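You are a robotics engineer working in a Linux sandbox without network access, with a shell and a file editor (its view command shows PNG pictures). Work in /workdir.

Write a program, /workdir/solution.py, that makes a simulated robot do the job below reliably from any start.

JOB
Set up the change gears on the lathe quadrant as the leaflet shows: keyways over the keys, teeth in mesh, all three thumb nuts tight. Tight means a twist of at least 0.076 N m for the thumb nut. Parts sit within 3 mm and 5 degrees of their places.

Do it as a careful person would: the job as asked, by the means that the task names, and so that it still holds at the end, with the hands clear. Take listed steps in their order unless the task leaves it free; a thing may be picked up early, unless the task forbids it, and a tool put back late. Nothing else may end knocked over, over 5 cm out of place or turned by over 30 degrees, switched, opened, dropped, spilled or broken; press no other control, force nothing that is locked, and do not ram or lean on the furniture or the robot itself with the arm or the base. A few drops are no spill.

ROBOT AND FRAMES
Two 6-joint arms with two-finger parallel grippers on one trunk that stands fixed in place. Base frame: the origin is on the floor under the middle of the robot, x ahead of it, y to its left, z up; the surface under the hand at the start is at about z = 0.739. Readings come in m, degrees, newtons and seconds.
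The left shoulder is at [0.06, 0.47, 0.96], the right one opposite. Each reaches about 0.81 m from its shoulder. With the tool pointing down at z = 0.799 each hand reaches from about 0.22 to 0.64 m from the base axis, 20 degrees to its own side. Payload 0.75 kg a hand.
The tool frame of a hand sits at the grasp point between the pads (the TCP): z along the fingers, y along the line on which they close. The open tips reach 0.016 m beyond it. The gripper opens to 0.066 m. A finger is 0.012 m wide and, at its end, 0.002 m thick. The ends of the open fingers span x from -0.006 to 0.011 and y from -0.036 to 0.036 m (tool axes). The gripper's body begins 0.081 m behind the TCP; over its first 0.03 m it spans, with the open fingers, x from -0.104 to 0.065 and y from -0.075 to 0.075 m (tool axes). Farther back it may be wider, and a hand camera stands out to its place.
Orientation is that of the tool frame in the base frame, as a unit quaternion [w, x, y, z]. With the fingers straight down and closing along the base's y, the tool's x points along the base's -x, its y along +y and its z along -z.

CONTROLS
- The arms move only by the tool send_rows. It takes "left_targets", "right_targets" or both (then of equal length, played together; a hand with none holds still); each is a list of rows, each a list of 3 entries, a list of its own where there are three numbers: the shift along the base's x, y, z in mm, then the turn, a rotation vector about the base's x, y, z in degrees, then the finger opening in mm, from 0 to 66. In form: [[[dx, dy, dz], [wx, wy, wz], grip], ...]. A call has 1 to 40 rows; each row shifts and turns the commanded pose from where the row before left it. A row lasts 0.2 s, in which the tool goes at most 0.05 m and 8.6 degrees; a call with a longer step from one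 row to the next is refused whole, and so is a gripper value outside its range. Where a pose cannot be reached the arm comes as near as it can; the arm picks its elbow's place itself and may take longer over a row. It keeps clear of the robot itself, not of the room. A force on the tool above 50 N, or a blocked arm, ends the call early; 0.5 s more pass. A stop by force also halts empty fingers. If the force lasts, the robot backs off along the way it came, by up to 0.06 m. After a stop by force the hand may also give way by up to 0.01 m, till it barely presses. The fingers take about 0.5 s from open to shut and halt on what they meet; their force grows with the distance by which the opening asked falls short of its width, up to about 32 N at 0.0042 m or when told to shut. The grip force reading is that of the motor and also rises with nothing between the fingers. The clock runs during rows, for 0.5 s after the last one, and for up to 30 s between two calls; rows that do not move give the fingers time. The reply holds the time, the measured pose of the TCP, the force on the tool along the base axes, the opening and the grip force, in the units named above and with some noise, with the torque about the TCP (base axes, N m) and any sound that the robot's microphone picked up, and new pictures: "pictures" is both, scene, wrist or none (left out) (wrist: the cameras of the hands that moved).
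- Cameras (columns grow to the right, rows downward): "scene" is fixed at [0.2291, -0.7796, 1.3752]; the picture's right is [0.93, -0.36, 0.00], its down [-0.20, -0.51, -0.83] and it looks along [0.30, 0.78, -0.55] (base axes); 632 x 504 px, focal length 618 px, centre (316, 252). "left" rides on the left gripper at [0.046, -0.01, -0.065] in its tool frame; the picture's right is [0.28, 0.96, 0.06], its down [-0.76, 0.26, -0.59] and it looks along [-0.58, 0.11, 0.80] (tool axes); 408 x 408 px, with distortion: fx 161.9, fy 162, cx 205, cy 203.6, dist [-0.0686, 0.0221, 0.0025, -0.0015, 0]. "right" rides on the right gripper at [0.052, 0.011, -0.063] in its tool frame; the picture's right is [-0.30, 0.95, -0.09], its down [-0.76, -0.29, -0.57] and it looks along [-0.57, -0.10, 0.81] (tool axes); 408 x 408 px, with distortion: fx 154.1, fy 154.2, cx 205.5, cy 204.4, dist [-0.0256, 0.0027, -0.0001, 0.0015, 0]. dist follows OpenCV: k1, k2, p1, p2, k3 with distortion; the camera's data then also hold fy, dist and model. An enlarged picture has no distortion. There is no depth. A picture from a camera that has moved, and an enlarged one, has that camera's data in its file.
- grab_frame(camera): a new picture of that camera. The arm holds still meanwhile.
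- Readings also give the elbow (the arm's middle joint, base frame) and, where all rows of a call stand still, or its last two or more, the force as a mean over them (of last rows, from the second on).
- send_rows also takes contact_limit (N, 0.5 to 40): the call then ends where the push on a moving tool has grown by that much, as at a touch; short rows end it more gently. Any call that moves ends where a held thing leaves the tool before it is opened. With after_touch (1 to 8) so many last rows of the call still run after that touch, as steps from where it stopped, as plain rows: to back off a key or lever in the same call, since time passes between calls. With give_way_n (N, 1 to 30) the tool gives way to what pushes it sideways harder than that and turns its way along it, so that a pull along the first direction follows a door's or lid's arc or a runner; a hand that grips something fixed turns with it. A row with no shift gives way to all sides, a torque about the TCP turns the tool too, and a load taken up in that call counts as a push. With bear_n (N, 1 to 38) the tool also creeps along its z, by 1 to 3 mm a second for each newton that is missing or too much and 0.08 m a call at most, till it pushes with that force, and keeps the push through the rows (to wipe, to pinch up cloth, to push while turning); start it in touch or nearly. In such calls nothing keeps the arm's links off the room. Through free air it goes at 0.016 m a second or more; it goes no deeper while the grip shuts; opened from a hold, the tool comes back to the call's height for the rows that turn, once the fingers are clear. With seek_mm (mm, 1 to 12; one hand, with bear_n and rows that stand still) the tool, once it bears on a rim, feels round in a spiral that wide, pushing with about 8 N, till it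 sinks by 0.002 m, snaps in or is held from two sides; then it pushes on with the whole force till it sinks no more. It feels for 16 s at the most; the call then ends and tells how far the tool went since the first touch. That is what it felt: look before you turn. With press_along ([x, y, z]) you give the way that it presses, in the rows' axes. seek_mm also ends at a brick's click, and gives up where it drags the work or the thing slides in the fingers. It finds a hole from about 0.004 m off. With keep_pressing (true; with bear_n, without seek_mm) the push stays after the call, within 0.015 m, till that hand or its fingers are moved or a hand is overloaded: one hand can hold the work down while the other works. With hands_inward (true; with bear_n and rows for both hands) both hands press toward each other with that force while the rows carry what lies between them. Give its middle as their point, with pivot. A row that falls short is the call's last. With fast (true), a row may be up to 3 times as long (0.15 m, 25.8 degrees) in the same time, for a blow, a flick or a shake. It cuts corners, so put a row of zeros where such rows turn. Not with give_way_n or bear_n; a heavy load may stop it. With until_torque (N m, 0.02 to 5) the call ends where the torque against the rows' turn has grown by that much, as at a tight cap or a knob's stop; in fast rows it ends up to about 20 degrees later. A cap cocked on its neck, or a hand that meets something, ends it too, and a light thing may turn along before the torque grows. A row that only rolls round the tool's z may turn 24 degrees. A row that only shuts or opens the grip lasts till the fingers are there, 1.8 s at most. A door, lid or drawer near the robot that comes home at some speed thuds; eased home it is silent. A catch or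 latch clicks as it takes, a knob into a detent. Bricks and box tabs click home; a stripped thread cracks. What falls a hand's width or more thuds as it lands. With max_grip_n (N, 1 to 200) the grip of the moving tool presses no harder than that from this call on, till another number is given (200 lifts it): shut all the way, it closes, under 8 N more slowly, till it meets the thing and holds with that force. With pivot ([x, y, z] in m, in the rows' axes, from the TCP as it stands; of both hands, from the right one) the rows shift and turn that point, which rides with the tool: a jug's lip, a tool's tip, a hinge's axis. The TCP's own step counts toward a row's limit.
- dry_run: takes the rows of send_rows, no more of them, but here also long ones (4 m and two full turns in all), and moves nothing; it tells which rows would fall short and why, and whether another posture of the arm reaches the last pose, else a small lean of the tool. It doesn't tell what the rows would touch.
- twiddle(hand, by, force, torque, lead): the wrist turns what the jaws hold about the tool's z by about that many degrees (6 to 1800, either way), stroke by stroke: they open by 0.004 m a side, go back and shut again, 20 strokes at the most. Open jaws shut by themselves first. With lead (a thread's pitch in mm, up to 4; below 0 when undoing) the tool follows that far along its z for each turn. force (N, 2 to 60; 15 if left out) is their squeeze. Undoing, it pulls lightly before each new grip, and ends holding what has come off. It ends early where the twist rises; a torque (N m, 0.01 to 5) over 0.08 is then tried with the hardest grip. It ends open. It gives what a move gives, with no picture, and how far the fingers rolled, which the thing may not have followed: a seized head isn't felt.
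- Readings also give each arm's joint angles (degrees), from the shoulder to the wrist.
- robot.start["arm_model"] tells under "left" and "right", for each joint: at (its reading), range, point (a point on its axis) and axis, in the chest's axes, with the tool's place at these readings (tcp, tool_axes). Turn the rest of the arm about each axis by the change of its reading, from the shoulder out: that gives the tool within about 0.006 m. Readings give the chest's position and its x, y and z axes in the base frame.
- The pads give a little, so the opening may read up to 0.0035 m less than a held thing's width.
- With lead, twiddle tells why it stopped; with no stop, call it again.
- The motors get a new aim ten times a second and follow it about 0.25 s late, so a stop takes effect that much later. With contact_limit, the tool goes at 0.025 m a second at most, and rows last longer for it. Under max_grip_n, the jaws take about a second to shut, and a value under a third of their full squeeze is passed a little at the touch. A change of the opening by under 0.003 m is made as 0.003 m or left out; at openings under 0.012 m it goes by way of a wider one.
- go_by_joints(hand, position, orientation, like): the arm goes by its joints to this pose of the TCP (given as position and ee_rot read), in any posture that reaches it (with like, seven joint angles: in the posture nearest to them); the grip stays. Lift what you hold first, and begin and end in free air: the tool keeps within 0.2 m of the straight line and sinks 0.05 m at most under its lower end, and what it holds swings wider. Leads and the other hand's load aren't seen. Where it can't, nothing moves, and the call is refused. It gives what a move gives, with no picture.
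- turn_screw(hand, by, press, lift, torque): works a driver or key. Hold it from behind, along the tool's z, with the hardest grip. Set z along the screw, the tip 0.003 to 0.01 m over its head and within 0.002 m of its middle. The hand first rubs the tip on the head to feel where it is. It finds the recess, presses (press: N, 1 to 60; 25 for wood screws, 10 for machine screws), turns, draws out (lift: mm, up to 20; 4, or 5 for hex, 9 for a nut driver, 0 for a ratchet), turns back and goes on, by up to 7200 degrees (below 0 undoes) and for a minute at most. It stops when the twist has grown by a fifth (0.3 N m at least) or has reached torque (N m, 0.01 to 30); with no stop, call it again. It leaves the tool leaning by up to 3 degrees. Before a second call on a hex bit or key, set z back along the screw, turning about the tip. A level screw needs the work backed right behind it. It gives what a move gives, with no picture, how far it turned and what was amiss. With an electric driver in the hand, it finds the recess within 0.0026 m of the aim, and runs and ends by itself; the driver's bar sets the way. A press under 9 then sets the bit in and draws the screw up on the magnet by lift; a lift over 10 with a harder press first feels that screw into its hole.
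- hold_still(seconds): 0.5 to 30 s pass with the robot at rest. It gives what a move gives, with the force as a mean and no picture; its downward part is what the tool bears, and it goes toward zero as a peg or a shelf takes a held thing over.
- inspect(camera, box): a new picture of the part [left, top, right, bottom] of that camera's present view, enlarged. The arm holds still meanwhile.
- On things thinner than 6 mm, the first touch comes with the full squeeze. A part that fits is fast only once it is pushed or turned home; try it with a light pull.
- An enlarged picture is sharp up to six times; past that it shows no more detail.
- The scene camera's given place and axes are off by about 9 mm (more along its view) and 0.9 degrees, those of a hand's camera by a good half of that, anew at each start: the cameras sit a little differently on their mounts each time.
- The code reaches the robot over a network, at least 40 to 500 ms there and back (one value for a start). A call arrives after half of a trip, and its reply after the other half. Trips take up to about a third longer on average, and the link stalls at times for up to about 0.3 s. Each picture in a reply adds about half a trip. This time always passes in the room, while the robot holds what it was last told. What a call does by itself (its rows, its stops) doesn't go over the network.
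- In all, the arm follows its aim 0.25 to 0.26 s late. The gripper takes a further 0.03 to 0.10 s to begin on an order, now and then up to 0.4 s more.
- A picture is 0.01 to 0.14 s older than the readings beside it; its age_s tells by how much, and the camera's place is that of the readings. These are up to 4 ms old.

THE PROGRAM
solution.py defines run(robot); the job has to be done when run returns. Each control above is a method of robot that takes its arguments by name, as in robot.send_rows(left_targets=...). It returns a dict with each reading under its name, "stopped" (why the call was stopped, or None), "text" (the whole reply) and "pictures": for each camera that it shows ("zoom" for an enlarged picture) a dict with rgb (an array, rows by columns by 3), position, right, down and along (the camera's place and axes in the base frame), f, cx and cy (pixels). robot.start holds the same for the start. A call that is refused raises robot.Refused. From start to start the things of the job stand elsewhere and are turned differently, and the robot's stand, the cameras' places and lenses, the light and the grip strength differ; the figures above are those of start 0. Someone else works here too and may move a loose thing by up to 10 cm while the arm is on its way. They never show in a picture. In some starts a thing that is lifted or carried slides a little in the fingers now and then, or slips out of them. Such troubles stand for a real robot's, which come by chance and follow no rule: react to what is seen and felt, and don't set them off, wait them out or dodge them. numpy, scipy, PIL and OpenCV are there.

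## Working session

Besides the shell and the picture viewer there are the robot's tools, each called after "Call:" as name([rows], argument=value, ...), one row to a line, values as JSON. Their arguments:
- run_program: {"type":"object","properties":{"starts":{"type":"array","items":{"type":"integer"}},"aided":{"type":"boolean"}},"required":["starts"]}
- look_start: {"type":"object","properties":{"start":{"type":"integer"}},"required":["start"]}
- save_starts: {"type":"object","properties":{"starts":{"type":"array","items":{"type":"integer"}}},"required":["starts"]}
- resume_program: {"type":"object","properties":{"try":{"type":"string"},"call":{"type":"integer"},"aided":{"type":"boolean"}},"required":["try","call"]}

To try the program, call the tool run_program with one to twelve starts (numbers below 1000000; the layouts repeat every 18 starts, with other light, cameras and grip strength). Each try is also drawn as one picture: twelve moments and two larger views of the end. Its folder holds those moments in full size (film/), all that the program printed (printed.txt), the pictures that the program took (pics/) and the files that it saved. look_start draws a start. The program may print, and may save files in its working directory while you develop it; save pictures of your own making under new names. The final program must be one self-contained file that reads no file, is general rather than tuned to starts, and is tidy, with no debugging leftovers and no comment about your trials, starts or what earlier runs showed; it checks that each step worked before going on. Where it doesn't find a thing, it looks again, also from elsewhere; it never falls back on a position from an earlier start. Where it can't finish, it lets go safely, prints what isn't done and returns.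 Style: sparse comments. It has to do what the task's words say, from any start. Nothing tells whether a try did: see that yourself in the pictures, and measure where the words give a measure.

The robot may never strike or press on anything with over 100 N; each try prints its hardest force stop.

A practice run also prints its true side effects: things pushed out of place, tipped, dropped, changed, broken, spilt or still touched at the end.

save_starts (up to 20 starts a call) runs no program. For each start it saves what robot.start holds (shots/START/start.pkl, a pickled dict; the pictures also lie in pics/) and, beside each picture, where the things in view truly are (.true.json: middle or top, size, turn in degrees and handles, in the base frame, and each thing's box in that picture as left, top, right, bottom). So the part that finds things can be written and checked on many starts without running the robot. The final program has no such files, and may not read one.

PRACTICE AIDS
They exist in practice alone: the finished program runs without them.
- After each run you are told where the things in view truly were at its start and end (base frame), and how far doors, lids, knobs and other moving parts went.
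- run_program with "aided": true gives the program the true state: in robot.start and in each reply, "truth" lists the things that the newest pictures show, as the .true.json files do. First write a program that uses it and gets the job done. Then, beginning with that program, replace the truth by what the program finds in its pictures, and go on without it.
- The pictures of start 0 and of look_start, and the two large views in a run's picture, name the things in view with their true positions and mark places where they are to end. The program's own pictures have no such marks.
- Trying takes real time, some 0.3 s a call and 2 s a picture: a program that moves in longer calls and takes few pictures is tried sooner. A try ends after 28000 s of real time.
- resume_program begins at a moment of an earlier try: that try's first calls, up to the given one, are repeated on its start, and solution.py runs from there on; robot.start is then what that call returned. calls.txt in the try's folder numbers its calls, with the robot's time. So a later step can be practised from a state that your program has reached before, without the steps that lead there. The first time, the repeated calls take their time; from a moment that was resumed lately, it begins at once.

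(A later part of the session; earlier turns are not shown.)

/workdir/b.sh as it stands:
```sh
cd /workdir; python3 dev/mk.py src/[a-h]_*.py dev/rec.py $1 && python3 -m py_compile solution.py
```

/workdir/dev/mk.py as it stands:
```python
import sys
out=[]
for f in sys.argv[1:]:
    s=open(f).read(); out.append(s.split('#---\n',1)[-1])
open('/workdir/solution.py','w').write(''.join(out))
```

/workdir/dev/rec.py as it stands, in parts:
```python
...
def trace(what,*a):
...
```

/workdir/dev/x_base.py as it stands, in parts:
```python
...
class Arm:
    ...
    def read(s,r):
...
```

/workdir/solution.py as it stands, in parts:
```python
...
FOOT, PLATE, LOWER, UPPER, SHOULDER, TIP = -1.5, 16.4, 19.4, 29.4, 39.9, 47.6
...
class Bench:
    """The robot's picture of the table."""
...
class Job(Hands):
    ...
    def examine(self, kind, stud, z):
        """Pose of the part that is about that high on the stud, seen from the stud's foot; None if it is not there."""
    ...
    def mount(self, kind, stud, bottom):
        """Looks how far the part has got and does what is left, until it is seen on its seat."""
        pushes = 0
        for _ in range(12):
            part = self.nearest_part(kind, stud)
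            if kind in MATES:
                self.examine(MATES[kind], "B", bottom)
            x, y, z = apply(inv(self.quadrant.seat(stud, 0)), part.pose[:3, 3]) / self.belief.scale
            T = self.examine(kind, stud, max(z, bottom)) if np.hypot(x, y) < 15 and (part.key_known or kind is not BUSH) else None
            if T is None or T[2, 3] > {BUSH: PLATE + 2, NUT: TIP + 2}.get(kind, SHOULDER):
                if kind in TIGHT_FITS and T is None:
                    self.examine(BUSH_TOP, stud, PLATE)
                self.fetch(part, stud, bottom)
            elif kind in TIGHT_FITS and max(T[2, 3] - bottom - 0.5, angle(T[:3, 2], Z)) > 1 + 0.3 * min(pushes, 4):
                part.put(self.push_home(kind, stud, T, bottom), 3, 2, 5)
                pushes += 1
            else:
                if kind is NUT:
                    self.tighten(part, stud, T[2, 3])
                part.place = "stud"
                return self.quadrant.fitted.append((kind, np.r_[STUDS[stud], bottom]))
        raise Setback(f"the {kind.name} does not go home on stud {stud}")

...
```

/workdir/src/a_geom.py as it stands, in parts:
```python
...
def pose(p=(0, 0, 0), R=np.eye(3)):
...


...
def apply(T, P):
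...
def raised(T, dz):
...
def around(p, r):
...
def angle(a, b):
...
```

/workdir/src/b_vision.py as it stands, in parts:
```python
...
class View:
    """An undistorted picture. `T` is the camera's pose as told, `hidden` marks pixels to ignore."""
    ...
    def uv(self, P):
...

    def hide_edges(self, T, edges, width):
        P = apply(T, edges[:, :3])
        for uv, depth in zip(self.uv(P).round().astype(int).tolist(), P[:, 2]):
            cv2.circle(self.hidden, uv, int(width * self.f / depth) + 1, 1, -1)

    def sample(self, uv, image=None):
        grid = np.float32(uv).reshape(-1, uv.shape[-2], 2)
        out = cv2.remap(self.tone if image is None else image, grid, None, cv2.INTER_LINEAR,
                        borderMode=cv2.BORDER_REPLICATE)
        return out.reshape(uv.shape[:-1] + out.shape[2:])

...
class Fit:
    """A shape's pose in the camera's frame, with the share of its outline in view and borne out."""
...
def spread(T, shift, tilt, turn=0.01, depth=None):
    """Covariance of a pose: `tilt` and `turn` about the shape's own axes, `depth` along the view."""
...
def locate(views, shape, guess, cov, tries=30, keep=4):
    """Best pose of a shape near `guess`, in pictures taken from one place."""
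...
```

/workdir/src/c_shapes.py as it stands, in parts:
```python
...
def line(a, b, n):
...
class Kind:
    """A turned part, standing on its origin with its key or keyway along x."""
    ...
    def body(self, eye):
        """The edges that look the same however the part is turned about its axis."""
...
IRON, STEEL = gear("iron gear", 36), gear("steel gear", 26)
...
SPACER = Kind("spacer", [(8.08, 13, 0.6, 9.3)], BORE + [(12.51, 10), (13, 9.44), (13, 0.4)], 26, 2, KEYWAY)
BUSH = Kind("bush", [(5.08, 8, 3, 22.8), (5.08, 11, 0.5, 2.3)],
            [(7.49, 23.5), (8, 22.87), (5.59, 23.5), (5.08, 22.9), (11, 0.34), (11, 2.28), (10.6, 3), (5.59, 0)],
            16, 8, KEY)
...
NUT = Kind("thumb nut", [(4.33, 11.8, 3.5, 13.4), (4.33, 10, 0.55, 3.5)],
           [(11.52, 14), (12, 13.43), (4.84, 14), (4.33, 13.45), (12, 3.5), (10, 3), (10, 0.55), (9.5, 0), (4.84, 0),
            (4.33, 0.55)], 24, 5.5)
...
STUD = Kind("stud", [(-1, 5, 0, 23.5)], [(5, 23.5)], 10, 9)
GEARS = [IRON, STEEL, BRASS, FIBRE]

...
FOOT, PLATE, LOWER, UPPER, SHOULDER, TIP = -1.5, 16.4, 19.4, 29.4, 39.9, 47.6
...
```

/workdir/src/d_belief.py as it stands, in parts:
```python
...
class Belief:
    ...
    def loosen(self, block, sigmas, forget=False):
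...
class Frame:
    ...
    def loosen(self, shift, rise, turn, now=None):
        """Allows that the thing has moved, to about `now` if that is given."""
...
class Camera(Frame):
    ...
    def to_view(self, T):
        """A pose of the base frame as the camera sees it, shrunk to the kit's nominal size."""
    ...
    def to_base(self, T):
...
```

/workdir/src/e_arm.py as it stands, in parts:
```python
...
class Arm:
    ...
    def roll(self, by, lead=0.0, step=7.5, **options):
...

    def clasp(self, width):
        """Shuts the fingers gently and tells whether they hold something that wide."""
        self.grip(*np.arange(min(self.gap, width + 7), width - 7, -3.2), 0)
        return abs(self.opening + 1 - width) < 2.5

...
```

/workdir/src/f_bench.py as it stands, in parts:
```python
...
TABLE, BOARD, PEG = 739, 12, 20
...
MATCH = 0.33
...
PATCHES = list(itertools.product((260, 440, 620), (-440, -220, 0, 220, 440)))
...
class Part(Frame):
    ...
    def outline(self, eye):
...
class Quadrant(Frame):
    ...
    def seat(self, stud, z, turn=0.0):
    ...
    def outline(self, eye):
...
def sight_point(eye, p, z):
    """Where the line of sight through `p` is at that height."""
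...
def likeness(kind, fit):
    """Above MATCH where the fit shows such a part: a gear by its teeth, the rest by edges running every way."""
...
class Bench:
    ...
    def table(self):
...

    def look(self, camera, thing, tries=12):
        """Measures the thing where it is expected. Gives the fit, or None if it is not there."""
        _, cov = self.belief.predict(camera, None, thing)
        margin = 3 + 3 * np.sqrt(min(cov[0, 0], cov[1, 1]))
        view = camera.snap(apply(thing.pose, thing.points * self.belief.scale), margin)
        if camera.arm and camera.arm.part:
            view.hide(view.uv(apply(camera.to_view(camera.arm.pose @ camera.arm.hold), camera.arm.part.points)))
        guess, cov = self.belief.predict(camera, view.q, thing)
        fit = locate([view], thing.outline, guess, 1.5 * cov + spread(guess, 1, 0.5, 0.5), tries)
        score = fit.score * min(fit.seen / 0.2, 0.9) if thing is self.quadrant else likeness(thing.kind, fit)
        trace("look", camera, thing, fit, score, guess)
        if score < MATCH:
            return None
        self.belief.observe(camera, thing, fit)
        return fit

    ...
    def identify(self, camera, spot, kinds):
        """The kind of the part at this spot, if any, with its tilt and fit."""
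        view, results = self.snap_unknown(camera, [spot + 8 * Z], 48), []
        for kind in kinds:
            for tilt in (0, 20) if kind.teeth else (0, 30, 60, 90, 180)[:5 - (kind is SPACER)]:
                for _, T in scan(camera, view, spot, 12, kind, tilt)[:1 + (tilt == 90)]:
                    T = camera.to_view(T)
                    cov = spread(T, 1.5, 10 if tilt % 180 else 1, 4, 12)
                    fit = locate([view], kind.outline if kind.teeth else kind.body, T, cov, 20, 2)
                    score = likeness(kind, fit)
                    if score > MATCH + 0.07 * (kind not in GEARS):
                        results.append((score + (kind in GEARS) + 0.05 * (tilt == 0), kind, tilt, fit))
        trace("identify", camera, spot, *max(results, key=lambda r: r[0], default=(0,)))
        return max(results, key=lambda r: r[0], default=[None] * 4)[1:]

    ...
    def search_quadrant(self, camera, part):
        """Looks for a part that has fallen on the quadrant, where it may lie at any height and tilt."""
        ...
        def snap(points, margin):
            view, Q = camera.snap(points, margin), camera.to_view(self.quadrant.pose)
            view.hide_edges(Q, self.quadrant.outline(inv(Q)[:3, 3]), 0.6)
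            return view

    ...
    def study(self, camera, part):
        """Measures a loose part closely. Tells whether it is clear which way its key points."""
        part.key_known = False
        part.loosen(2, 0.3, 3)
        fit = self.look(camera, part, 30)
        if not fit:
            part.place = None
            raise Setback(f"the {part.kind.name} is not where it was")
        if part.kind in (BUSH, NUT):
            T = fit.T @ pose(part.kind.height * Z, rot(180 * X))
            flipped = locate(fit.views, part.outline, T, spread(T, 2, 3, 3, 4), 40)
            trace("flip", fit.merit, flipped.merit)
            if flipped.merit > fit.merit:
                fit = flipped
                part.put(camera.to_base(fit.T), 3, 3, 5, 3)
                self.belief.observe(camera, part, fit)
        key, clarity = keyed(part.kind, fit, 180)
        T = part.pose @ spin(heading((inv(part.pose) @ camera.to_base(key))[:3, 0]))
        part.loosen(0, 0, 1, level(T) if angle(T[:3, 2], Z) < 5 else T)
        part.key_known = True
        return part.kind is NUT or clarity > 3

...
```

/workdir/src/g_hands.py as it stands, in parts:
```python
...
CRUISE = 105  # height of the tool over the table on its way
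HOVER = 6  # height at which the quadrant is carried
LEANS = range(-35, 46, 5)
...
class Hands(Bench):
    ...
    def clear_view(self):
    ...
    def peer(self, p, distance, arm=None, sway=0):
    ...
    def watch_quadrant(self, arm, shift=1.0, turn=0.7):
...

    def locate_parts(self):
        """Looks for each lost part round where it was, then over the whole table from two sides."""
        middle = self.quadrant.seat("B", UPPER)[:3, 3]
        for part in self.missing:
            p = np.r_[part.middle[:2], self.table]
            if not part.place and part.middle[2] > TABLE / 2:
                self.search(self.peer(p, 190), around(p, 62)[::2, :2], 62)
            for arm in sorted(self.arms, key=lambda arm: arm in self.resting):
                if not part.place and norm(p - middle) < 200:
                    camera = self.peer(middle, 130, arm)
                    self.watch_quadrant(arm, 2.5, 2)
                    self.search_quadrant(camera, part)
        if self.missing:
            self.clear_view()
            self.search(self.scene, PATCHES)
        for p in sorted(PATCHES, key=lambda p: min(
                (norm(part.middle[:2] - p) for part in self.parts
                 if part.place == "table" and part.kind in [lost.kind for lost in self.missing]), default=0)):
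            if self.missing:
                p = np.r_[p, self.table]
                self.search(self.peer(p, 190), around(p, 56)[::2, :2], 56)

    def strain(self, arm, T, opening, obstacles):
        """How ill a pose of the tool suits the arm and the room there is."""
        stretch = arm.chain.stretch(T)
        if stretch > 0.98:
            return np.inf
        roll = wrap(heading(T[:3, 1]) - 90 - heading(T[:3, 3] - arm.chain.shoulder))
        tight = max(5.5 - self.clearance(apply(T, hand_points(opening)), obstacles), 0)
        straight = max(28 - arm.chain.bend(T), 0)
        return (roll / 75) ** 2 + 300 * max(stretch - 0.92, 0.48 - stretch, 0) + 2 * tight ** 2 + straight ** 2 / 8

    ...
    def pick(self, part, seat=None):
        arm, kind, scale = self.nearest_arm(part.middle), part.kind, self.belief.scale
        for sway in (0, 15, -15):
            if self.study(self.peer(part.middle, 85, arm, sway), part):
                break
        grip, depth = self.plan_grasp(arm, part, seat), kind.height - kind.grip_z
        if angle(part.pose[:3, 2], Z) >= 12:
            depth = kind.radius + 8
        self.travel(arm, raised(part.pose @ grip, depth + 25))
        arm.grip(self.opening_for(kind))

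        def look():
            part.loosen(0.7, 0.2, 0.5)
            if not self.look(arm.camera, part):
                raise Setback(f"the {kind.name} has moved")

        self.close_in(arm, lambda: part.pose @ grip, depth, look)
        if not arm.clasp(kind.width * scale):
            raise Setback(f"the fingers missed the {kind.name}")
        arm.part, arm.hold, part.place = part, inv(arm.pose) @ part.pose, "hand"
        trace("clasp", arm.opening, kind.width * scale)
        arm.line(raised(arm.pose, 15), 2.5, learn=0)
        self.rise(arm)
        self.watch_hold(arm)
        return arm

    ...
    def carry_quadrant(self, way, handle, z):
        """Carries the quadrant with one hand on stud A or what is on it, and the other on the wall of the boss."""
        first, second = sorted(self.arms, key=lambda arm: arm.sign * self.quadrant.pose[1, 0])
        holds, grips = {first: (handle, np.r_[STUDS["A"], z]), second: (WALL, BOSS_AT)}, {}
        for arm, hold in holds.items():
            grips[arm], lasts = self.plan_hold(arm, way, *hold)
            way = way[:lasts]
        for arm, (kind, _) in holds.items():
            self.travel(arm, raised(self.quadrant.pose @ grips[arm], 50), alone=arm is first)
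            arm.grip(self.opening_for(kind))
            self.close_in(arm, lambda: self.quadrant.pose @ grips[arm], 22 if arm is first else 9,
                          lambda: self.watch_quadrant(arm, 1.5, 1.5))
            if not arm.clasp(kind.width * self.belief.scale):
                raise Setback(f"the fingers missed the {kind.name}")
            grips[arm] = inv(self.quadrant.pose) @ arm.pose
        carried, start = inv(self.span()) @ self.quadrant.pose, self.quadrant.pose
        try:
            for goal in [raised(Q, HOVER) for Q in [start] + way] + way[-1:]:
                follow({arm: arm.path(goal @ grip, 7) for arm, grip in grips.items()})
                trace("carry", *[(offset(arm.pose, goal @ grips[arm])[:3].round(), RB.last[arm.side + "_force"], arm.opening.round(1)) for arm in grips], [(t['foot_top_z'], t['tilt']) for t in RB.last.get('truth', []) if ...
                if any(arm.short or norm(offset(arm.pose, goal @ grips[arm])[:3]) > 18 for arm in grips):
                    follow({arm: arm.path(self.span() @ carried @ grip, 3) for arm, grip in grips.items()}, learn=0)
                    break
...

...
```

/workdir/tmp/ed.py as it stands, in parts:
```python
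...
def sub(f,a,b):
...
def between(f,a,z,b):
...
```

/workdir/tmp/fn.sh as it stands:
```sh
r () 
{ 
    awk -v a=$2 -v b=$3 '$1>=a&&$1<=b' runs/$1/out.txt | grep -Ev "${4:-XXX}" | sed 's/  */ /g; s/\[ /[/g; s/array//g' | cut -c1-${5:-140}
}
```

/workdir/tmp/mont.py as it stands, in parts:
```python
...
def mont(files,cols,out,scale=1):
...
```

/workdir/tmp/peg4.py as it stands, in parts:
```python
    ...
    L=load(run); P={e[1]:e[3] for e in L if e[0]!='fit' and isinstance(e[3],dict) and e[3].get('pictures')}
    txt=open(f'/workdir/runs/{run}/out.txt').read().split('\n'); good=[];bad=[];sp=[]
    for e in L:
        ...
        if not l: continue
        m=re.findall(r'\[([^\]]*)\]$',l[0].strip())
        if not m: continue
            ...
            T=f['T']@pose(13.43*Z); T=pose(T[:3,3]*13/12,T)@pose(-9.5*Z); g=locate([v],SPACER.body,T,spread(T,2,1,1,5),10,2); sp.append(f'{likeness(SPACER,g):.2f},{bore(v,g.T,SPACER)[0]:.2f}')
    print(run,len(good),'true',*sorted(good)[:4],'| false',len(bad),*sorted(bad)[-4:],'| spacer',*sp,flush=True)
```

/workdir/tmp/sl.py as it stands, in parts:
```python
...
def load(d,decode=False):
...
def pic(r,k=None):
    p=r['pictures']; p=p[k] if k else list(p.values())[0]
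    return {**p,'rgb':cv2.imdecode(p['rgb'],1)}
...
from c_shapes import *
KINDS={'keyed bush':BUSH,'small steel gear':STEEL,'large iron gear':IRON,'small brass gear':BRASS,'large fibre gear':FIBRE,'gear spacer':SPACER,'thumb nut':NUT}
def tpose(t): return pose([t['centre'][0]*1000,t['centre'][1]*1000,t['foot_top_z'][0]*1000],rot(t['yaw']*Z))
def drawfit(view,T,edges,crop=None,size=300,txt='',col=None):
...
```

```bash
cd /workdir/tmp && cat > peg5.py <<'E'
from sl import *; from mont import mont
from f_bench import likeness
import re
K={'thumb nut':NUT,'spacer':SPACER,'bush':BUSH}
PEG=Kind('peg',[(-1,13,0,7.8),(-1,7.6,8,11)],[(13,0),(13,8),(7.6,8),(7.6,11),(6.6,12)],26,0)
def rival(kind,fit):
    v=fit.views[0]; R=v.T[:3,:3].T; top=apply(fit.T,kind.height/2*Z)+R@Z*kind.height/2
    T=pose(top*13/kind.radius,R)@pose(-8*Z)
    return locate(fit.views,PEG.body,T,spread(T,2,4,1,0.03*norm(top)),12)
ims=[]
for run in sys.argv[1:]:
    L=load(run); P={e[1]:e[3] for e in L if e[0]!='fit' and isinstance(e[3],dict) and e[3].get('pictures')}
    txt=open(f'/workdir/runs/{run}/out.txt').read().split('\n'); good=[];bad=[];sp=[]
    for e in L:
        if e[0]!='fit': continue
        f=e[3]; nm=f['name'].replace('id ','')
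        if nm not in K or f['score']<.33 or e[1] not in P: continue
        l=[l for l in txt if l.startswith(f'{e[1]} ') and (' id ' in l or ' look ' in l)]
        if not l: continue
        m=re.findall(r'\[([^\]]*)\]$',l[0].strip())
        if not m: continue
        err=np.array(m[0].split(),float)
        v=View(pic(P[e[1]])); v.hidden=cv2.imdecode(f['hidden'],0)
        fit=Fit([v],K[nm].body(inv(f['T'])[:3,3]),f['T'],0); r=rival(K[nm],fit)
        (good if norm(err[:2])<25 else bad).append((r.merit-fit.merit,f"{r.merit-fit.merit:.2f}/{likeness(PEG,r)-likeness(K[nm],fit):.2f} {e[1]} {nm[:3]};"))
        if norm(err[:2])>25 and run[-2:] in('19','22'):
            ims.append(drawfit(v,r.T,PEG.body(inv(r.T)[:3,3]),1.3,290,f'{r.merit:.2f}'))
            T=f['T']@pose(13.43*Z); T=pose(T[:3,3]*13/12,T)@pose(-9.5*Z); g=locate([v],SPACER.body,T,spread(T,2,1,1,5),10,2); r=rival(SPACER,g); sp.append(f'{r.merit-g.merit:.2f}/{likeness(PEG,r)-likeness(SPACER,g):.2f}')
    print(run,len(good),'true',*[g[1] for g in sorted(good)[-3:]],'| false',len(bad),*[g[1] for g in sorted(bad)[:5]],'| spacer',*sp,flush=True)
mont(ims[1::3],4,'a.png')
E
python3 peg5.py 043_start19 043_start22 043_start23 043_start18 043_start6 041_start3 041_start1 041_start7 | sed 's/  */ /g'
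```

```text
043_start19 48 true -0.14/-0.16 64 spa; -0.02/0.05 638 spa; -0.00/-0.03 637 spa; | false 9 0.02/0.01 1186 thu; 0.14/0.13 1230 thu; 0.18/0.21 1226 thu; 0.19/0.21 1265 thu; 0.24/0.22 1262 thu; | spacer 0.05/-0.02 0.26/0.26 0.23/0.20 0.16/0.20 0.14/0.12 0.22/0.23 0.25/0.26 0.24/0.23 0.18/0.20
043_start22 241 true -0.01/0.06 1125 thu; 0.01/0.03 1135 thu; 0.08/0.08 1133 thu; | false 4 -0.03/-0.04 3408 thu; 0.01/-0.04 3405 thu; 0.02/0.01 3401 thu; 0.07/0.04 3267 thu; | spacer -0.06/-0.09 -0.02/-0.02 -0.05/-0.08 -0.08/-0.10
043_start23 39 true -0.15/-0.14 69 spa; -0.13/-0.09 539 spa; -0.12/-0.11 741 spa; | false 3 -0.06/-0.12 858 thu; -0.00/0.03 857 thu; 0.20/0.20 878 thu; | spacer
043_start18 49 true -0.12/-0.07 337 bus; -0.09/-0.11 387 bus; -0.08/-0.13 384 bus; | false 1 -0.05/-0.06 865 bus; | spacer
043_start6 32 true -0.12/-0.10 484 spa; -0.11/-0.09 883 spa; -0.11/-0.08 1270 thu; | false 0 | spacer
041_start3 211 true -0.14/-0.25 1400 thu; -0.14/-0.13 2662 thu; -0.10/-0.24 1406 thu; | false 0 | spacer
041_start1 35 true -0.17/-0.14 732 spa; -0.16/-0.15 68 spa; -0.15/-0.16 62 spa; | false 0 | spacer
041_start7 32 true -0.16/-0.16 489 spa; -0.15/-0.14 483 spa; -0.10/-0.09 690 spa; | false 0 | spacer
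```

View /workdir/tmp/a.png

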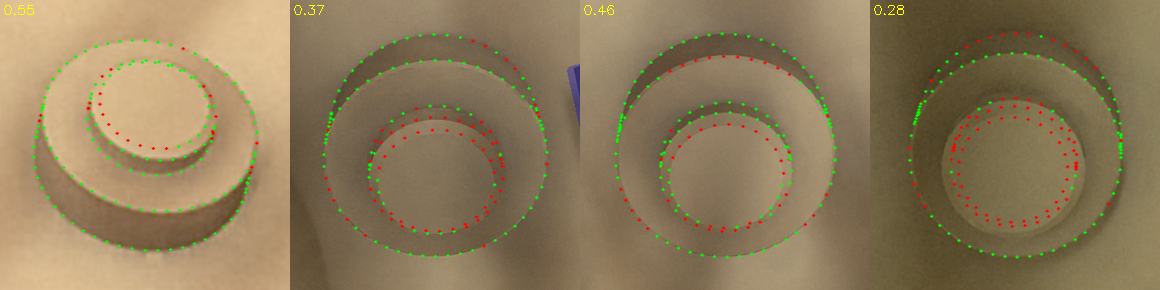

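```bash
cd /workdir/tmp && python3 - <<'E'
s=open('peg5.py').read()
s=s.replace("PEG=Kind('peg',[(-1,13,0,7.8),(-1,7.6,8,11)],[(13,0),(13,8),(7.6,8),(7.6,11),(6.6,12)],26,0)","PEGS=[Kind('peg',[(-1,r,0,8),(-1,7.4,8,12)],[(r,0),(r,8),(7.4,8),(7.4,12)],2*r,0) for r in (11,13)]")
s=s.replace("""    T=pose(top*13/kind.radius,R)@pose(-8*Z)
    return locate(fit.views,PEG.body,T,spread(T,2,4,1,0.03*norm(top)),12)""","""    global PEG
    o=[]
    for PEG in PEGS:
        T=pose(top*PEG.radius/kind.radius,R)@pose(-8*Z)
        o.append((locate(fit.views,PEG.body,T,spread(T,2,4,1,0.03*norm(top)),6,2),PEG))
    f,PEG=max(o,key=lambda f:f[0].merit); return f""")
open('peg5.py','w').write(s)
E
python3 peg5.py 043_start19 043_start22 043_start23 043_start18 043_start6 041_start3 041_start1 041_start7 | sed 's/  */ /g'
```

```text
043_start19 48 true -0.03/-0.05 596 spa; 0.08/0.04 637 spa; 0.09/-0.01 638 spa; | false 9 0.05/0.20 1186 thu; 0.17/0.11 1230 thu; 0.21/0.19 1226 thu; 0.22/0.20 1258 thu; 0.23/0.20 1262 thu; | spacer 0.04/0.04 0.26/0.26 0.18/0.21 0.18/0.19 0.17/0.10 0.22/0.24 0.17/0.21 0.23/0.21 0.24/0.20
043_start22 241 true 0.06/0.10 1135 thu; 0.07/0.10 1125 thu; 0.17/0.21 1133 thu; | false 4 0.20/0.27 3408 thu; 0.24/0.23 3267 thu; 0.25/0.24 3401 thu; 0.26/0.28 3405 thu; | spacer 0.11/0.10 0.22/0.22 0.19/0.23 0.16/0.21
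043_start23 39 true -0.10/-0.07 539 spa; -0.09/-0.11 543 spa; 0.01/-0.01 741 spa; | false 3 0.09/0.33 858 thu; 0.12/0.24 857 thu; 0.23/0.19 878 thu; | spacer
043_start18 49 true -0.07/-0.05 72 spa; -0.06/-0.16 384 bus; -0.06/-0.06 67 spa; | false 1 -0.01/-0.04 865 bus; | spacer
043_start6 32 true -0.01/-0.01 488 spa; 0.00/0.03 887 spa; 0.03/0.06 883 spa; | false 0 | spacer
041_start3 211 true -0.06/-0.04 519 spa; -0.04/-0.05 2657 thu; -0.04/-0.08 515 spa; | false 0 | spacer
041_start1 35 true -0.05/-0.06 736 spa; -0.04/-0.05 62 spa; -0.03/-0.05 732 spa; | false 0 | spacer
041_start7 32 true -0.04/-0.06 64 spa; -0.00/-0.02 483 spa; 0.04/0.03 690 spa; | false 0 | spacer
```

```bash
cd /workdir; . tmp/fn.sh; r 043_start15 778 830 'lower' 150 | head -24; echo; r 043_start9 225 330 'lower|look . quad|look (left|right) quad' 190 | head -50
```

```text
778 TEXT ['stopped in row 10 (left hand): the held thing left the tool; the commanded pose is now the measured one']
778 SETBACK stopped in row 10 (left hand): the held thing left the tool; the commanded pose is now the measured one
788 id left [682. 342. 745.] 1.68 brass gear 20 [1.9 3.1 13.3 163.6]
790 look left quadrant 0.56 seen 0.88 inn [-0.4 0.2 -0.2 0. -0. 0. ] err [1.9 1.3 0.5 0.7]
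791 measure left bush 0.71 seen 1.00 inn [-0.1 0.4 1. 0.4 0.1 0.3] err [1.5 2.4 0.2 1. ]
791 EXAMINE bush B [-0.4 -0.2 17.4 -0.3 0.4 0.3] F0 q-108 bus 299,-3 753 y0 t0|iro 299,-3 757 y0 t0
793 look left brass gear 0.41 seen 1.00 inn [0.3 0.1 -1.3 0.8 -0.2 0.8] err [2.1 3.2 12.3 164.1]
793 keyed brass gear -167.14 2.77 -1.47
793 plan brass gear left 38.98 [(20, 0.93, -14)]
797 look left brass gear 0.40 seen 1.00 inn [0.8 0.2 -1.2 0.5 -0.1 0.5] err [2.7 3.4 11.4 -1.9]
800 look left brass gear 0.31 seen 1.00 inn [0.3 0.1 -0.3 0.5 0. 0.3] err [2.7 3.5 11.6 -1.8]
800 SETBACK the brass gear has moved
806 look left quadrant 0.57 seen 0.85 inn [0.1 0. -0.2 0.1 -0. 0. ] err [2. 1.3 0.5 0.7]
807 measure left bush 0.66 seen 1.00 inn [-0.1 0.5 1. 0.4 -0. -0.1] err [1.5 2.5 0.2 1. ]
807 EXAMINE bush B [-0.4 -0.3 17.4 -0.1 0.4 0.3] F0 q-108 bus 299,-3 753 y0 t0|iro 299,-3 757 y0 t0
809 look left brass gear 0.41 seen 1.00 inn [0.3 0.1 -0.4 0.5 -0.1 -0.1] err [2.7 3.5 11.6 -2.2]
809 plan brass gear left 37.52 [(25, 0.9, -15)]
813 look left brass gear 0.37 seen 1.00 inn [-0.1 0.3 -0. 0.5 -0.2 -0.3] err [2.5 3.8 11.8 -2.8]
816 look left brass gear 0.29 seen 1.00 inn [0.6 -0.1 -0.3 0.1 0. 0.1] err [3.1 3.6 11.5 -2.7]
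816 SETBACK the brass gear has moved
820 look left quadrant 0.57 seen 0.88 inn [0.2 0.2 0.2 0. -0.1 -0. ] err [2.2 1.5 0.9 0.7]
821 measure left bush 0.69 seen 1.00 inn [-0.2 0.4 1.2 0.3 0.2 -0. ] err [1.6 2.5 0.5 0.9]
821 EXAMINE bush B [-0.4 -0.3 17.6 -0.3 0.2 0.2] F0 q-108 bus 299,-3 753 y0 t0|iro 299,-3 757 y0 t0
823 look left brass gear 0.43 seen 1.00 inn [0.2 -0.2 -0.2 0.4 -0. 0.8] err [2.7 3.5 11.6 -2.1]

241 close_in [1.1 -0.9 2.4 -0.4 -0.2 0.1]
254 close_in [0.3 0.3 -0.3 -0. 0. -0.1]
255 SETBACK the fingers missed the wall of the boss
259 hold on left 16.66 8 8 50.00 -70.00 0.92
259 hold on right 19.16 8 8 40.00 120.00 0.92
272 close_in [-0.1 -0.4 -0. 0.1 -0.2 -0.2]
285 close_in [0.9 -0.1 1.6 0.1 -0.2 -0.1]
286 SETBACK the fingers missed the wall of the boss
290 hold on left 17.97 9 9 50.00 -70.00 0.92
290 hold on right 20.66 9 9 45.00 120.00 0.92
308 close_in [1.2 0.1 0.5 0.1 0.2 0.3]
320 close_in [0.5 1.3 1.3 0.5 -0.3 -0.3]
321 SETBACK the fingers missed the wall of the boss
325 hold on left 18.63 9 9 50.00 -70.00 0.93
325 hold on right 18.04 9 9 35.00 120.00 0.91
```

```bash
cd /workdir/tmp; python3 sf.py 043_start15 792-812 size=290 cols=4 crop=1.5
```

```text
(no output)
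```

View /workdir/tmp/a.png

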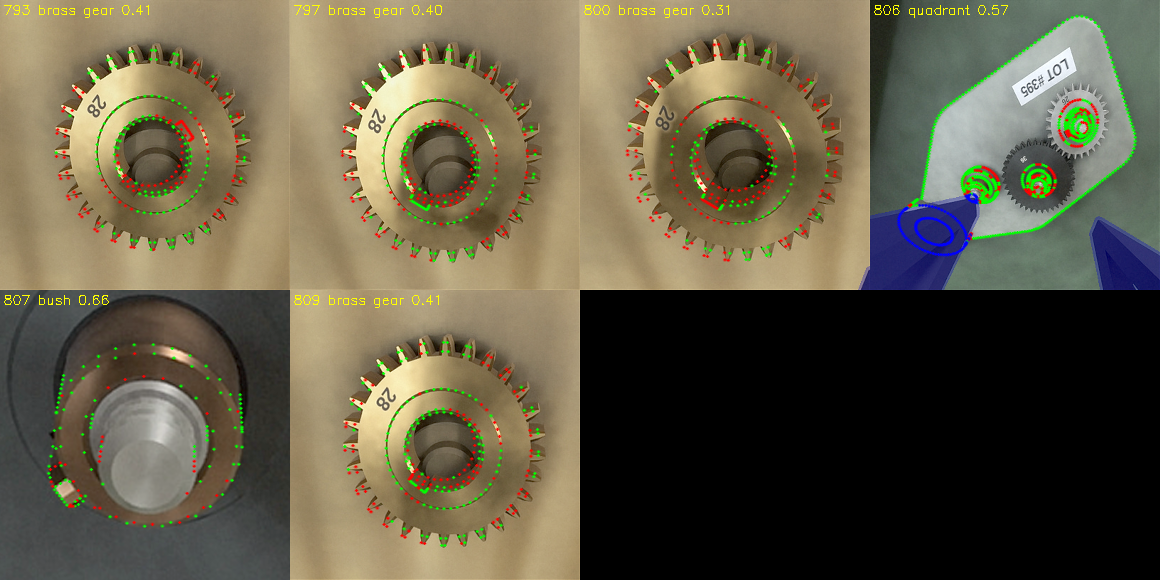

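```bash
cd /workdir; cat src/d_belief.py; cd tmp; cat mv.py; python3 mv.py 043_start9 247 256; python3 mv.py 043_start9 281 287
```

```text
from c_shapes import *
#---


# ---------------------------------------------------------------- what is known, and how well

def both(R):
    return np.kron(np.eye(2), R[:3, :3])


def lever(r):
    """Carries a small shift and turn over to a point `r` away."""
    L = np.eye(6)
    L[:3, 3:] = np.radians(np.cross(np.eye(3), r)).T
    return L


class Belief:
    """One Gaussian over the joints' offsets, the cameras' mounts, the kit's size and the things' poses."""
    SIZE = 120

    def __init__(self):
        self.x, self.cov = np.zeros(self.SIZE), np.eye(self.SIZE)
        self.used, self.sightings = 0, []
        self.reserve([0.05])

    @property
    def scale(self):
        return 1 + self.x[0]

    def reserve(self, sigmas):
        block = slice(self.used, self.used + len(sigmas))
        self.used = block.stop
        self.loosen(block, sigmas, forget=True)
        return block

    def loosen(self, block, sigmas, forget=False):
        if forget:
            self.x[block] = self.cov[block] = self.cov[:, block] = 0
        self.cov[block, block] += np.diag(np.square(sigmas))
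        self.prior, self.sightings = (self.x.copy(), inv(self.cov)), []

    def expect(self, camera, q, thing):
        """The thing's pose before the camera, its derivative, and the noise that no fit can undo."""
        (C, dC), (T, dT) = camera.state(q), thing.state(q)
        scale = self.scale if thing.scaled else 1
        seen, A = inv(C) @ T, both(C.T) / np.repeat([scale, 1], 3)[:, None]
        seen[:3, 3] /= scale
        B = A @ lever(T[:3, 3] - C[:3, 3])
        J = A @ dT - B @ dC
        J[:3, 0] = -seen[:3, 3] / scale * thing.scaled
        noise, far = B * np.repeat([0.15, 0.08], 3) ** 2 @ B.T, norm(seen[:3, 3])
        return seen, J, noise + spread(seen, 0.05, 60 * thing.blur, 0.1, thing.blur * far * (1 + far / 600))

    def predict(self, camera, q, thing):
        seen, J, noise = self.expect(camera, q, thing)
        return seen, J @ self.cov @ J.T + noise

    def observe(self, camera, thing, fit):
        self.sightings.append((camera, thing, fit))
        for _ in range(2):
            H, g = self.prior[1].copy(), self.prior[1] @ (self.prior[0] - self.x)
            for camera, thing, fit in self.sightings:
                seen, J, noise = self.expect(camera, fit.views[0].q, thing)
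                W = fit.info @ inv(np.eye(6) + noise @ fit.info)
                H += J.T @ W @ J
                g += J.T @ W @ offset(fit.T, seen)
            self.cov = inv((H + H.T) / 2)
            self.x += self.cov @ g


class Frame:
    """Something whose pose the belief keeps. `blur` is the share by which its apparent size may be off."""
    scaled, blur = True, 0.002

    def __init__(self, belief, base=np.eye(4), sigmas=np.ones(6)):
        self.belief, self.base, self.block = belief, base, belief.reserve(sigmas)

    def state(self, q=None):
        return nudge(self.base, self.belief.x[self.block]), np.eye(Belief.SIZE)[self.block]

    @property
    def pose(self):
        return self.state()[0]

    def put(self, T, shift, rise, turn, tilt=0.02):
        self.base = T
        self.belief.loosen(self.block, [shift, shift, rise, tilt, tilt, turn], forget=True)

    def loosen(self, shift, rise, turn, now=None):
        """Allows that the thing has moved, to about `now` if that is given."""
        if now is not None:
            self.base = nudge(now, -self.belief.x[self.block])
        self.belief.loosen(self.block, [shift, shift, rise, 0, 0, turn])


class Camera(Frame):
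    """The fixed camera, or the one that rides on `arm`."""

    def __init__(self, robot, name, belief, arm=None):
        self.robot, self.name, self.arm = robot, name, arm
        self.wide = View(robot.start["pictures"][name])
        if arm:
            super().__init__(belief, inv(arm.read) @ self.wide.T, [3.5, 3.5, 5, 0.5, 0.5, 0.5])
        else:
            super().__init__(belief, self.wide.T, [8, 8, 8, 0.7, 0.7, 0.7])

    def state(self, q=None):
        M, dM = super().state()
        if not self.arm:
            return M, dM
        T, dT = self.arm.state(q)
        return T @ M, lever(T[:3, :3] @ M[:3, 3]) @ dT + both(T) @ dM

    @property
    def mount(self):
        return super().state()[0]

    def to_view(self, T):
        """A pose of the base frame as the camera sees it, shrunk to the kit's nominal size."""
        T = inv(self.pose) @ T
        return pose(T[:3, 3] / self.belief.scale, T)

    def to_base(self, T):
        return self.pose @ pose(T[:3, 3] * self.belief.scale, T)

    def snap(self, points, margin=0.0):
        """An enlarged picture that takes in these points."""
        size, P = self.wide.size, apply(inv(self.pose), points)
        uv = self.wide.uv(np.vstack([P + (X + Y) * margin, P - (X + Y) * margin])).clip(0, size)
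        half = size / 2 * np.clip(1.05 * (np.ptp(uv, axis=0) / size).max(), 1 / 6, 1)
        middle = np.clip((uv.min(0) + uv.max(0)) / 2, half, size - half)
        box = np.r_[middle - half, middle + half].round().astype(int).tolist()
        view = View(self.robot.inspect(camera=self.name, box=box)["pictures"]["zoom"])
        if self.arm:
            view.q = self.arm.q = self.arm.chain.inverse(view.T @ inv(self.base), self.arm.q)
            for side in (-1, 1):
                tip, back = (view.uv(apply(inv(self.mount), finger(self.arm.opening, side, k))) for k in (0, 1))
                view.hide(np.vstack([tip, tip + 6 * (back - tip)]))
        return view
from sl import *
def show(run,a,b):
    for e in load(run):
        if e[0]=='send_rows' and a<=e[1]<=b:
            r=e[3]
            for s in('left','right'):
                rows=e[2].get(s+'_targets')
                if rows: print(e[1],s[0],len(rows),np.sum([x[0] for x in rows],0).round(1),(np.array(r[s+'_position'])*1000).round(1),r[s+'_force'],r[s+'_opening'],r['stopped'] or '')
a=sys.argv[1:]
while a: show(a[0],int(a[1]),int(a[2])); a=a[3:]; print()
247 r 8 [ -4.2  -2.  -40.6] [ 483.4 -121.9  788.1] [0.5, -0.3, 1.9] 0.0248 
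248 r 1 [2.1 3.5 3.9] [ 481.7 -120.2  786.6] [-9.7, -5.7, 3.2] 0.0248 
250 r 5 [  2.7  -2.5 -12.7] [ 482.7 -119.5  773.9] [-10.9, -5.7, 3.1] 0.0248 
251 r 1 [-0.9  1.   8.7] [ 483.2 -119.4  773. ] [10.9, 5.6, -4.7] 0.0248 
252 r 1 [-0.2 -0.2  0.2] [ 483.2 -119.4  772.9] [10.5, 5.8, -4.1] 0.0248 
253 r 1 [-0.3 -0.1  0.1] [ 483.2 -119.4  772.9] [11.6, 5.4, -4.4] 0.0248 
254 r 1 [-0.3 -0.1  0.1] [ 482.1 -119.6  772.9] [13.5, 6.9, -3.8] 0.0248 
255 r 6 [0. 0. 0.] [ 481.4 -118.5  773.3] [10.6, 6.5, -0.4] 0.0163 
256 l 1 [ 2.9 -2.   9.6] [582.7  32.  789.3] [0.6, -1.3, -2.2] 0.0092 

282 r 5 [ -5.3  -2.9 -24.7] [ 480.2 -120.2  774.7] [-6.8, -2.8, 4.4] 0.0252 
283 r 1 [2.9 3.  3. ] [ 481.  -119.7  774.3] [-9.5, -5.0, 2.8] 0.0252 
284 r 1 [-1.5 -0.7 -1.4] [ 481.1 -119.7  774.3] [-5.0, -3.5, 2.9] 0.0252 
285 r 1 [-0.8 -0.2 -1. ] [ 481.1 -119.7  774.3] [-4.4, -2.2, 2.5] 0.0252 
286 r 6 [0. 0. 0.] [ 480.1 -118.5  774.7] [-5.9, -3.4, 4.5] 0.0163 
287 l 1 [ 0.4 -0.6  0.7] [585.6  32.4 787.4] [-3.3, 2.0, -0.3] 0.0092 
```

```bash
cd /workdir; . tmp/fn.sh; r 043_start21 75 150 'lower|look|close_in' 200 | head -30; echo; tmp/o 043_start11 'pull|rolled' 22 | cut -c1-130; echo; r 043_start6 1 2000 'XX' 150 | grep -B6 -A3 'missed the nut' | cut -c1-150
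```

```text
75 id scene [590. -412. 758.] 1.97 fibre gear 20 [-35.7 -25.5 -2.6 -40.1]
78 id scene [409. -397. 758.] 0.53 thumb nut 60 [14.1 18.1 21. -131.8]
78 CK 1 draw_near
78 hold on left 7.75 7 7 25.00 -80.00 0.91
78 hold on right 6.34 7 7 20.00 80.00 0.90
100 carry (([-1., 0., -6.]), [2.9, -2.8, -7.9], 10.1) (([-1., -0., -6.]), [9.6, 6.8, -9.7], 14.4) [([0.748, 0.799], 0)]
101 carry (([0., 2., -6.]), [14.3, -10.9, -10.1], 10.3) (([-0., 1., -3.]), [14.8, 10.1, -8.0], 14.2) [([0.748, 0.799], 0)]
102 carry (([2., 4., -6.]), [13.5, -9.9, -10.3], 10.3) (([4., 0., 2.]), [11.6, 9.1, -6.5], 12.4) [([0.748, 0.799], 0)]
103 TEXT ['stopped in row 5 (right hand): the held thing left the tool; the commanded pose is now the measured one']
103 SETBACK stopped in row 5 (right hand): the held thing left the tool; the commanded pose is now the measured one
105 hold on left 7.69 5 5 25.00 -80.00 0.81
105 hold on right 6.83 5 5 15.00 90.00 0.83
132 carry (([-2., -0., -6.]), [2.0, -2.9, -8.9], 10.1) (([-1., 0., -6.]), [-1.5, 0.8, -10.5], 15.1) [([0.748, 0.799], 0)]
133 carry (([-3., 0., -6.]), [10.8, -12.0, -11.3], 10.1) (([-0., 1., -5.]), [11.6, 10.2, -11.7], 14.8) [([0.748, 0.799], 0)]
134 carry (([1., 2., -5.]), [10.3, -10.0, -11.0], 10.1) (([-2., 1., -4.]), [10.7, 11.1, -12.4], 14.8) [([0.748, 0.799], 0)]
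135 carry (([2., 4., -5.]), [10.7, -10.5, -13.2], 9.9) (([-3., 2., -2.]), [8.9, 10.0, -10.3], 14.4) [([0.748, 0.799], 0)]
136 carry (([5., 4., -4.]), [10.4, -9.3, -12.1], 9.9) (([-1., 2., -1.]), [7.3, 9.4, -10.2], 14.2) [([0.748, 0.799], 0)]
137 TEXT ['stopped in row 7 (left hand): the held thing left the tool; the commanded pose is now the measured one']
137 SETBACK stopped in row 7 (left hand): the held thing left the tool; the commanded pose is now the measured one
139 CK 2 get_bearings

859 pull 0.16 0.23 24.00 F0 q-59 nut 266,39 789 y46 t0
914 rolled B 45.86 -146.54 0.16 23.50 False F-3 q-59 nut 304,9 793 y11 t0
928 rolled B 45.02 -147.26 0.08 23.40 False F-6 q-59 nut 304,10 792 y81 t0
941 rolled B 44.22 -146.55 0.14 23.90 False F-0 q-59 nut 304,10 791 y152 t0
955 rolled B 43.14 -147.19 0.10 23.20 False F0 q-59 nut 304,10 790 y-136 t0
965 rolled B 42.25 -145.96 0.25 23.80 False F1 q-59 nut 304,10 789 y-65 t0
972 rolled B 41.22 138.16 -0.17 23.30 True F1 q-59 nut 304,10 789 y-63 t0
973 pull 0.13 0.06 23.30 F1 q-59 nut 304,10 789 y-65 t0
974 pull 0.13 0.16 23.30 F1 q-59 nut 304,10 789 y-67 t0
975 pull 0.13 0.20 23.30 F1 q-59 nut 304,10 789 y-67 t0
988 pull 0.13 0.25 23.80 F1 q-59 nut 304,10 789 y-67 t0
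1048 rolled C 46.05 140.88 0.16 23.80 False F0 q-59 nut 307,-38 793 y124 t0
1059 rolled C 44.90 141.16 0.14 23.50 False F1 q-59 nut 306,-41 792 y-165 t0
1071 rolled C 43.85 141.32 0.07 23.30 False F1 q-59 nut 306,-40 791 y-96 t0
1083 rolled C 42.74 141.59 0.08 23.90 False F1 q-59 nut 306,-40 790 y-26 t0
1093 rolled C 41.62 140.44 0.26 23.40 False F-1 q-60 nut 303,-43 789 y48 t0
1104 rolled C 40.45 -143.74 -0.26 23.90 True F2 q-60 nut 303,-43 789 y51 t0
1105 pull 0.13 0.05 23.80 F0 q-60 nut 303,-43 789 y49 t0
1106 pull 0.13 0.08 23.80 F0 q-60 nut 303,-43 789 y46 t0
1107 pull 0.13 0.21 23.80 F0 q-60 nut 303,-43 789 y46 t0
1108 pull 0.13 0.14 23.80 F-0 q-60 nut 303,-43 789 y46 t0
1122 pull 0.13 0.40 23.40 F-0 q-60 nut 303,-43 789 y46 t0

1174 TEXT ['stopped in row 24 (left hand): the torque grew by the amount asked; the commanded pose is now the measured one']
1174 rolled B 41.66 -24.86 -0.14 21.00 True F1 q-74 nut 297,8 789 y158 t0
1175 pull 0.08 0.28 21.10 F1 q-74 nut 297,8 789 y157 t0
1178 look left quadrant 0.49 seen 0.66 inn [0.8 -1.4 0.3 0. -0. -0.8] err [-1.6 1.9 0.6 0.9]
1179 measure left thumb nut 0.76 seen 1.00 inn [0.1 -0.5 -0.4 -0.2 0. -0. ] err [-1.9 2.2 -1.3 -156.1]
1188 TEXT ['stopped in row 5 (left hand): the held thing left the tool; the commanded pose is now the measured one']
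1188 SETBACK the fingers missed the nut on stud B
1195 look left quadrant 0.52 seen 0.97 inn [0.1 -0.5 0.3 -0. 0.1 -0.3] err [-1.6 1.4 0.7 0.6]
1196 measure left thumb nut 0.71 seen 1.00 inn [-0.3 0.4 0.5 0.4 0.2 0. ] err [-2.9 2.4 -0.8 -159. ]
1196 EXAMINE thumb nut B [-0.4 -0.2 41.7 -0.1 0.5 -2.6] F0 q-74 nut 298,8 789 y157 t0
```

```bash
cd /workdir/tmp && cat ed.py && python3 - <<'E'
from ed import *
sub('c','''GEARS = [IRON''','''PEGS = [Kind("peg", [(-1, r, 0, 8), (-1, 7.4, 8, 12)], [(r, 0), (r, 8), (7.4, 8), (7.4, 12)], 2 * r, 0) for r in (11, 13)]
GEARS = [IRON''')
between('b','    def hide_edges','    def sample','''    def hide_edges(self, T, edges, width):
        ends = apply(T, edges[:, None, :3] + edges[:, None, 3:] * [[-1.3], [1.3]])
        for (a, b), depth in zip(self.uv(ends).round().astype(int).tolist(), ends[:, 0, 2]):
            cv2.line(self.hidden, a, b, 1, int(width * self.f / depth) + 2)

''')
sub('f','self.quadrant.outline(inv(Q)[:3, 3]), 0.6)','self.quadrant.outline(inv(Q)[:3, 3]), 1)')
sub('f','''    def look(self, camera, thing, tries=12):''','''    def rate(self, camera, kind, fit):
        """The likeness of a loose part, or 0 where a bare peg of a board fits the picture better."""
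        score, top = likeness(kind, fit), apply(camera.to_base(fit.T), kind.height / 2 * Z) + kind.height / 2 * Z
        if score > MATCH and not kind.teeth and norm(top - self.quadrant.seat("B", UPPER)[:3, 3]) > 70:
            T = camera.to_view(pose(sight_point(camera.pose[:3, 3], top, self.table + PEG) - (PEG - BOARD) * Z))
            if any(locate(fit.views, peg.body, T, spread(T, 2, 2, 1, 0.03 * norm(T[:3, 3])), 6, 2).merit
                   > fit.merit + 0.06 for peg in PEGS):
                trace("PEG", kind.name, score)
                return 0
        return score

    def look(self, camera, thing, tries=12):''')
sub('f','''        score = fit.score * min(fit.seen / 0.2, 0.9) if thing is self.quadrant else likeness(thing.kind, fit)''','''        score = fit.score * min(fit.seen / 0.2, 0.9) if thing is self.quadrant else self.rate(camera, thing.kind, fit)''')
sub('f','''                    score = likeness(kind, fit)
''','''                    score = self.rate(camera, kind, fit)
''')
sub('d','''    def loosen(self, shift, rise, turn, now=None):''','''    def loosen(self, shift, rise, turn, now=None, tilt=0):''')
sub('d','[shift, shift, rise, 0, 0, turn]','[shift, shift, rise, tilt, tilt, turn]')
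sub('f','''        part.loosen(2, 0.3, 3)
''','''        leaning = angle(part.pose[:3, 2], Z) > 5
        part.loosen(2, 0.3 + 2 * leaning, 3, tilt=5 * leaning)
''')
sub('e','''    def clasp(self, width):''','''    def clasp(self, width, slack=2.5):''')
sub('e','abs(self.opening + 1 - width) < 2.5','abs(self.opening + 1 - width) < slack')
sub('g','if not arm.clasp(kind.width * self.belief.scale):','if not arm.clasp(kind.width * self.belief.scale, 4):')
sub('g','''            if not self.look(arm.camera, part):
                raise''','''            if not self.look(arm.camera, part):
                part.place = None
                raise''')
sub('g','''        if not arm.clasp(kind.width * scale):
            raise''','''        if not arm.clasp(kind.width * scale):
            part.place = None
            raise''')
between('g','    def locate_parts','    def strain','''    def search_around(self):
        for part in self.missing:
            p = np.r_[part.middle[:2], self.table]
            if not part.place and part.middle[2] > TABLE / 2:
                self.search(self.peer(p, 190), around(p, 62)[::2, :2], 62)

    def search_on_quadrant(self):
        middle = self.quadrant.seat("B", UPPER)[:3, 3]
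        for part, arm in itertools.product(self.missing, sorted(self.arms, key=lambda arm: arm in self.resting)):
            if not part.place and norm(part.middle - middle) < 200:
                camera = self.peer(middle, 130, arm)
                self.watch_quadrant(arm, 2.5, 2)
                self.search_quadrant(camera, part)

    def search_from_afar(self):
        self.clear_view()
        self.search(self.scene, PATCHES)

    def search_closely(self):
        kinds = [part.kind for part in self.missing]
        likely = [part.middle[:2] for part in self.parts if part.kind in kinds and part.middle[2] > TABLE / 2]
        for p in sorted(PATCHES, key=lambda p: min((norm(spot - p) for spot in likely), default=0)):
            if self.missing:
                p = np.r_[p, self.table]
                self.search(self.peer(p, 190), around(p, 56)[::2, :2], 56)

    def locate_parts(self):
        """Looks for the lost parts where they were, then all over the table. After setbacks, begins elsewhere."""
        searches = [self.search_around, self.search_on_quadrant, self.search_from_afar, self.search_closely]
        for search in np.roll(searches, -(self.setbacks // 4)):
            if self.missing:
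                search()

''')
sub('g','''        try:
            for goal in [raised(Q, HOVER) for Q in [start] + way] + way[-1:]:''','''        hover = HOVER if way[-1][0, 3] > start[0, 3] else HOVER / 3
        try:
            for goal in [raised(Q, hover) for Q in [start] + way] + way[-1:]:''')
sub('g','HOVER = 6  # height at which the quadrant is carried','HOVER = 6  # lift that keeps the quadrant from digging in as it is pushed')
E
cat ../src/a_geom.py | sed -n 1,81p
```

```text
import glob
def path(f): return glob.glob(f'/workdir/src/{f}_*.py')[0] if len(f)==1 else '/workdir/'+f
def sub(f,a,b):
    f=path(f); s=open(f).read(); assert s.count(a)==1,(f,a,s.count(a)); open(f,'w').write(s.replace(a,b))
def between(f,a,z,b):
    f=path(f); s=open(f).read(); assert s.count(a)==1,(f,a,s.count(a)); i=s.index(a); j=s.index(z,i+1) if z else len(s); open(f,'w').write(s[:i]+b+s[j:])
"""Sets up the change gears on the lathe quadrant. Lengths are in mm, angles in degrees."""
import contextlib
import copy
import itertools

import cv2
import numpy as np
from numpy.linalg import inv, norm
from scipy.spatial import ConvexHull
from scipy.spatial.transform import Rotation

X, Y, Z = np.eye(3)


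class Setback(Exception):
    """A step did not work, but may at another try."""


class Failure(Exception):
    """The job cannot be finished."""


# ---------------------------------------------------------------- geometry

def rot(v):
    return Rotation.from_rotvec(np.radians(v)).as_matrix()


def rotvec(R):
    return np.degrees(Rotation.from_matrix(R[:3, :3]).as_rotvec())


def pose(p=(0, 0, 0), R=np.eye(3)):
    T = np.eye(4)
    T[:3, :3], T[:3, 3] = R[:3, :3], p
    return T


def spin(a):
    return pose(R=rot(a * Z))


def apply(T, P):
    return np.asarray(P) @ T[:3, :3].T + T[:3, 3]


def nudge(T, d):
    """T shifted by d[:3] and turned about its own origin by d[3:], in the parent's axes."""
    return pose(T[:3, 3] + d[:3], rot(d[3:6]) @ T[:3, :3])


def offset(T, base):
    return np.r_[T[:3, 3] - base[:3, 3], rotvec(T[:3, :3] @ base[:3, :3].T)]


def raised(T, dz):
    return pose(T[:3, 3] + dz * Z, T)


def around(p, r):
    return p + np.array(list(itertools.product((-1, 1), repeat=3))) * r


def unit(v):
    return v / np.maximum(norm(v, axis=-1, keepdims=True), 1e-9)


def wrap(a, period=360.0):
    return (a + period / 2) % period - period / 2


def heading(v):
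    return np.degrees(np.arctan2(v[1], v[0]))


def angle(a, b):
    return np.degrees(np.arctan2(norm(np.cross(a, b)), np.dot(a, b)))


def level(T):
    return pose(T[:3, 3], spin(heading(T[:3, 0])))
```

```bash
cd /workdir/tmp && python3 - <<'E'
from ed import *
sub('h','''            T = self.examine(kind, stud, max(z, bottom)) if np.hypot(x, y) < 15 and (part.key_known or kind is not BUSH) else None
            if T is None or T[2, 3] > {BUSH: PLATE + 2, NUT: TIP + 2}.get(kind, SHOULDER):''','''            arrived = np.hypot(x, y) < 15 and (part.key_known or kind is not BUSH)
            T = self.examine(kind, stud, max(z, bottom)) if arrived else None
            if T is None or not bottom - 3 < T[2, 3] < {BUSH: PLATE + 2, NUT: TIP + 2}.get(kind, SHOULDER):''')
E
cd ..; grep -h 'EXAMINE bush' runs/04[13]_*/out.txt | sed 's/\[ */[/; s/  */ /g' | awk '{print $7}' | sort -n | awk '{a[NR]=$1} END{print NR,a[1],a[int(NR*.05)],a[int(NR/2)],a[int(NR*.95)],a[NR-3],a[NR-2],a[NR-1],a[NR]}'
sh b.sh; tail -3 solution.py
```

```text
273 16. 16.5 17.1 17.8 18. 18.1 18.1 18.2
        say('DONE')
    except (Exception,Abort): say('CRASH',traceback.format_exc()[-900:])
    say('time',time.time()-t0)
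```

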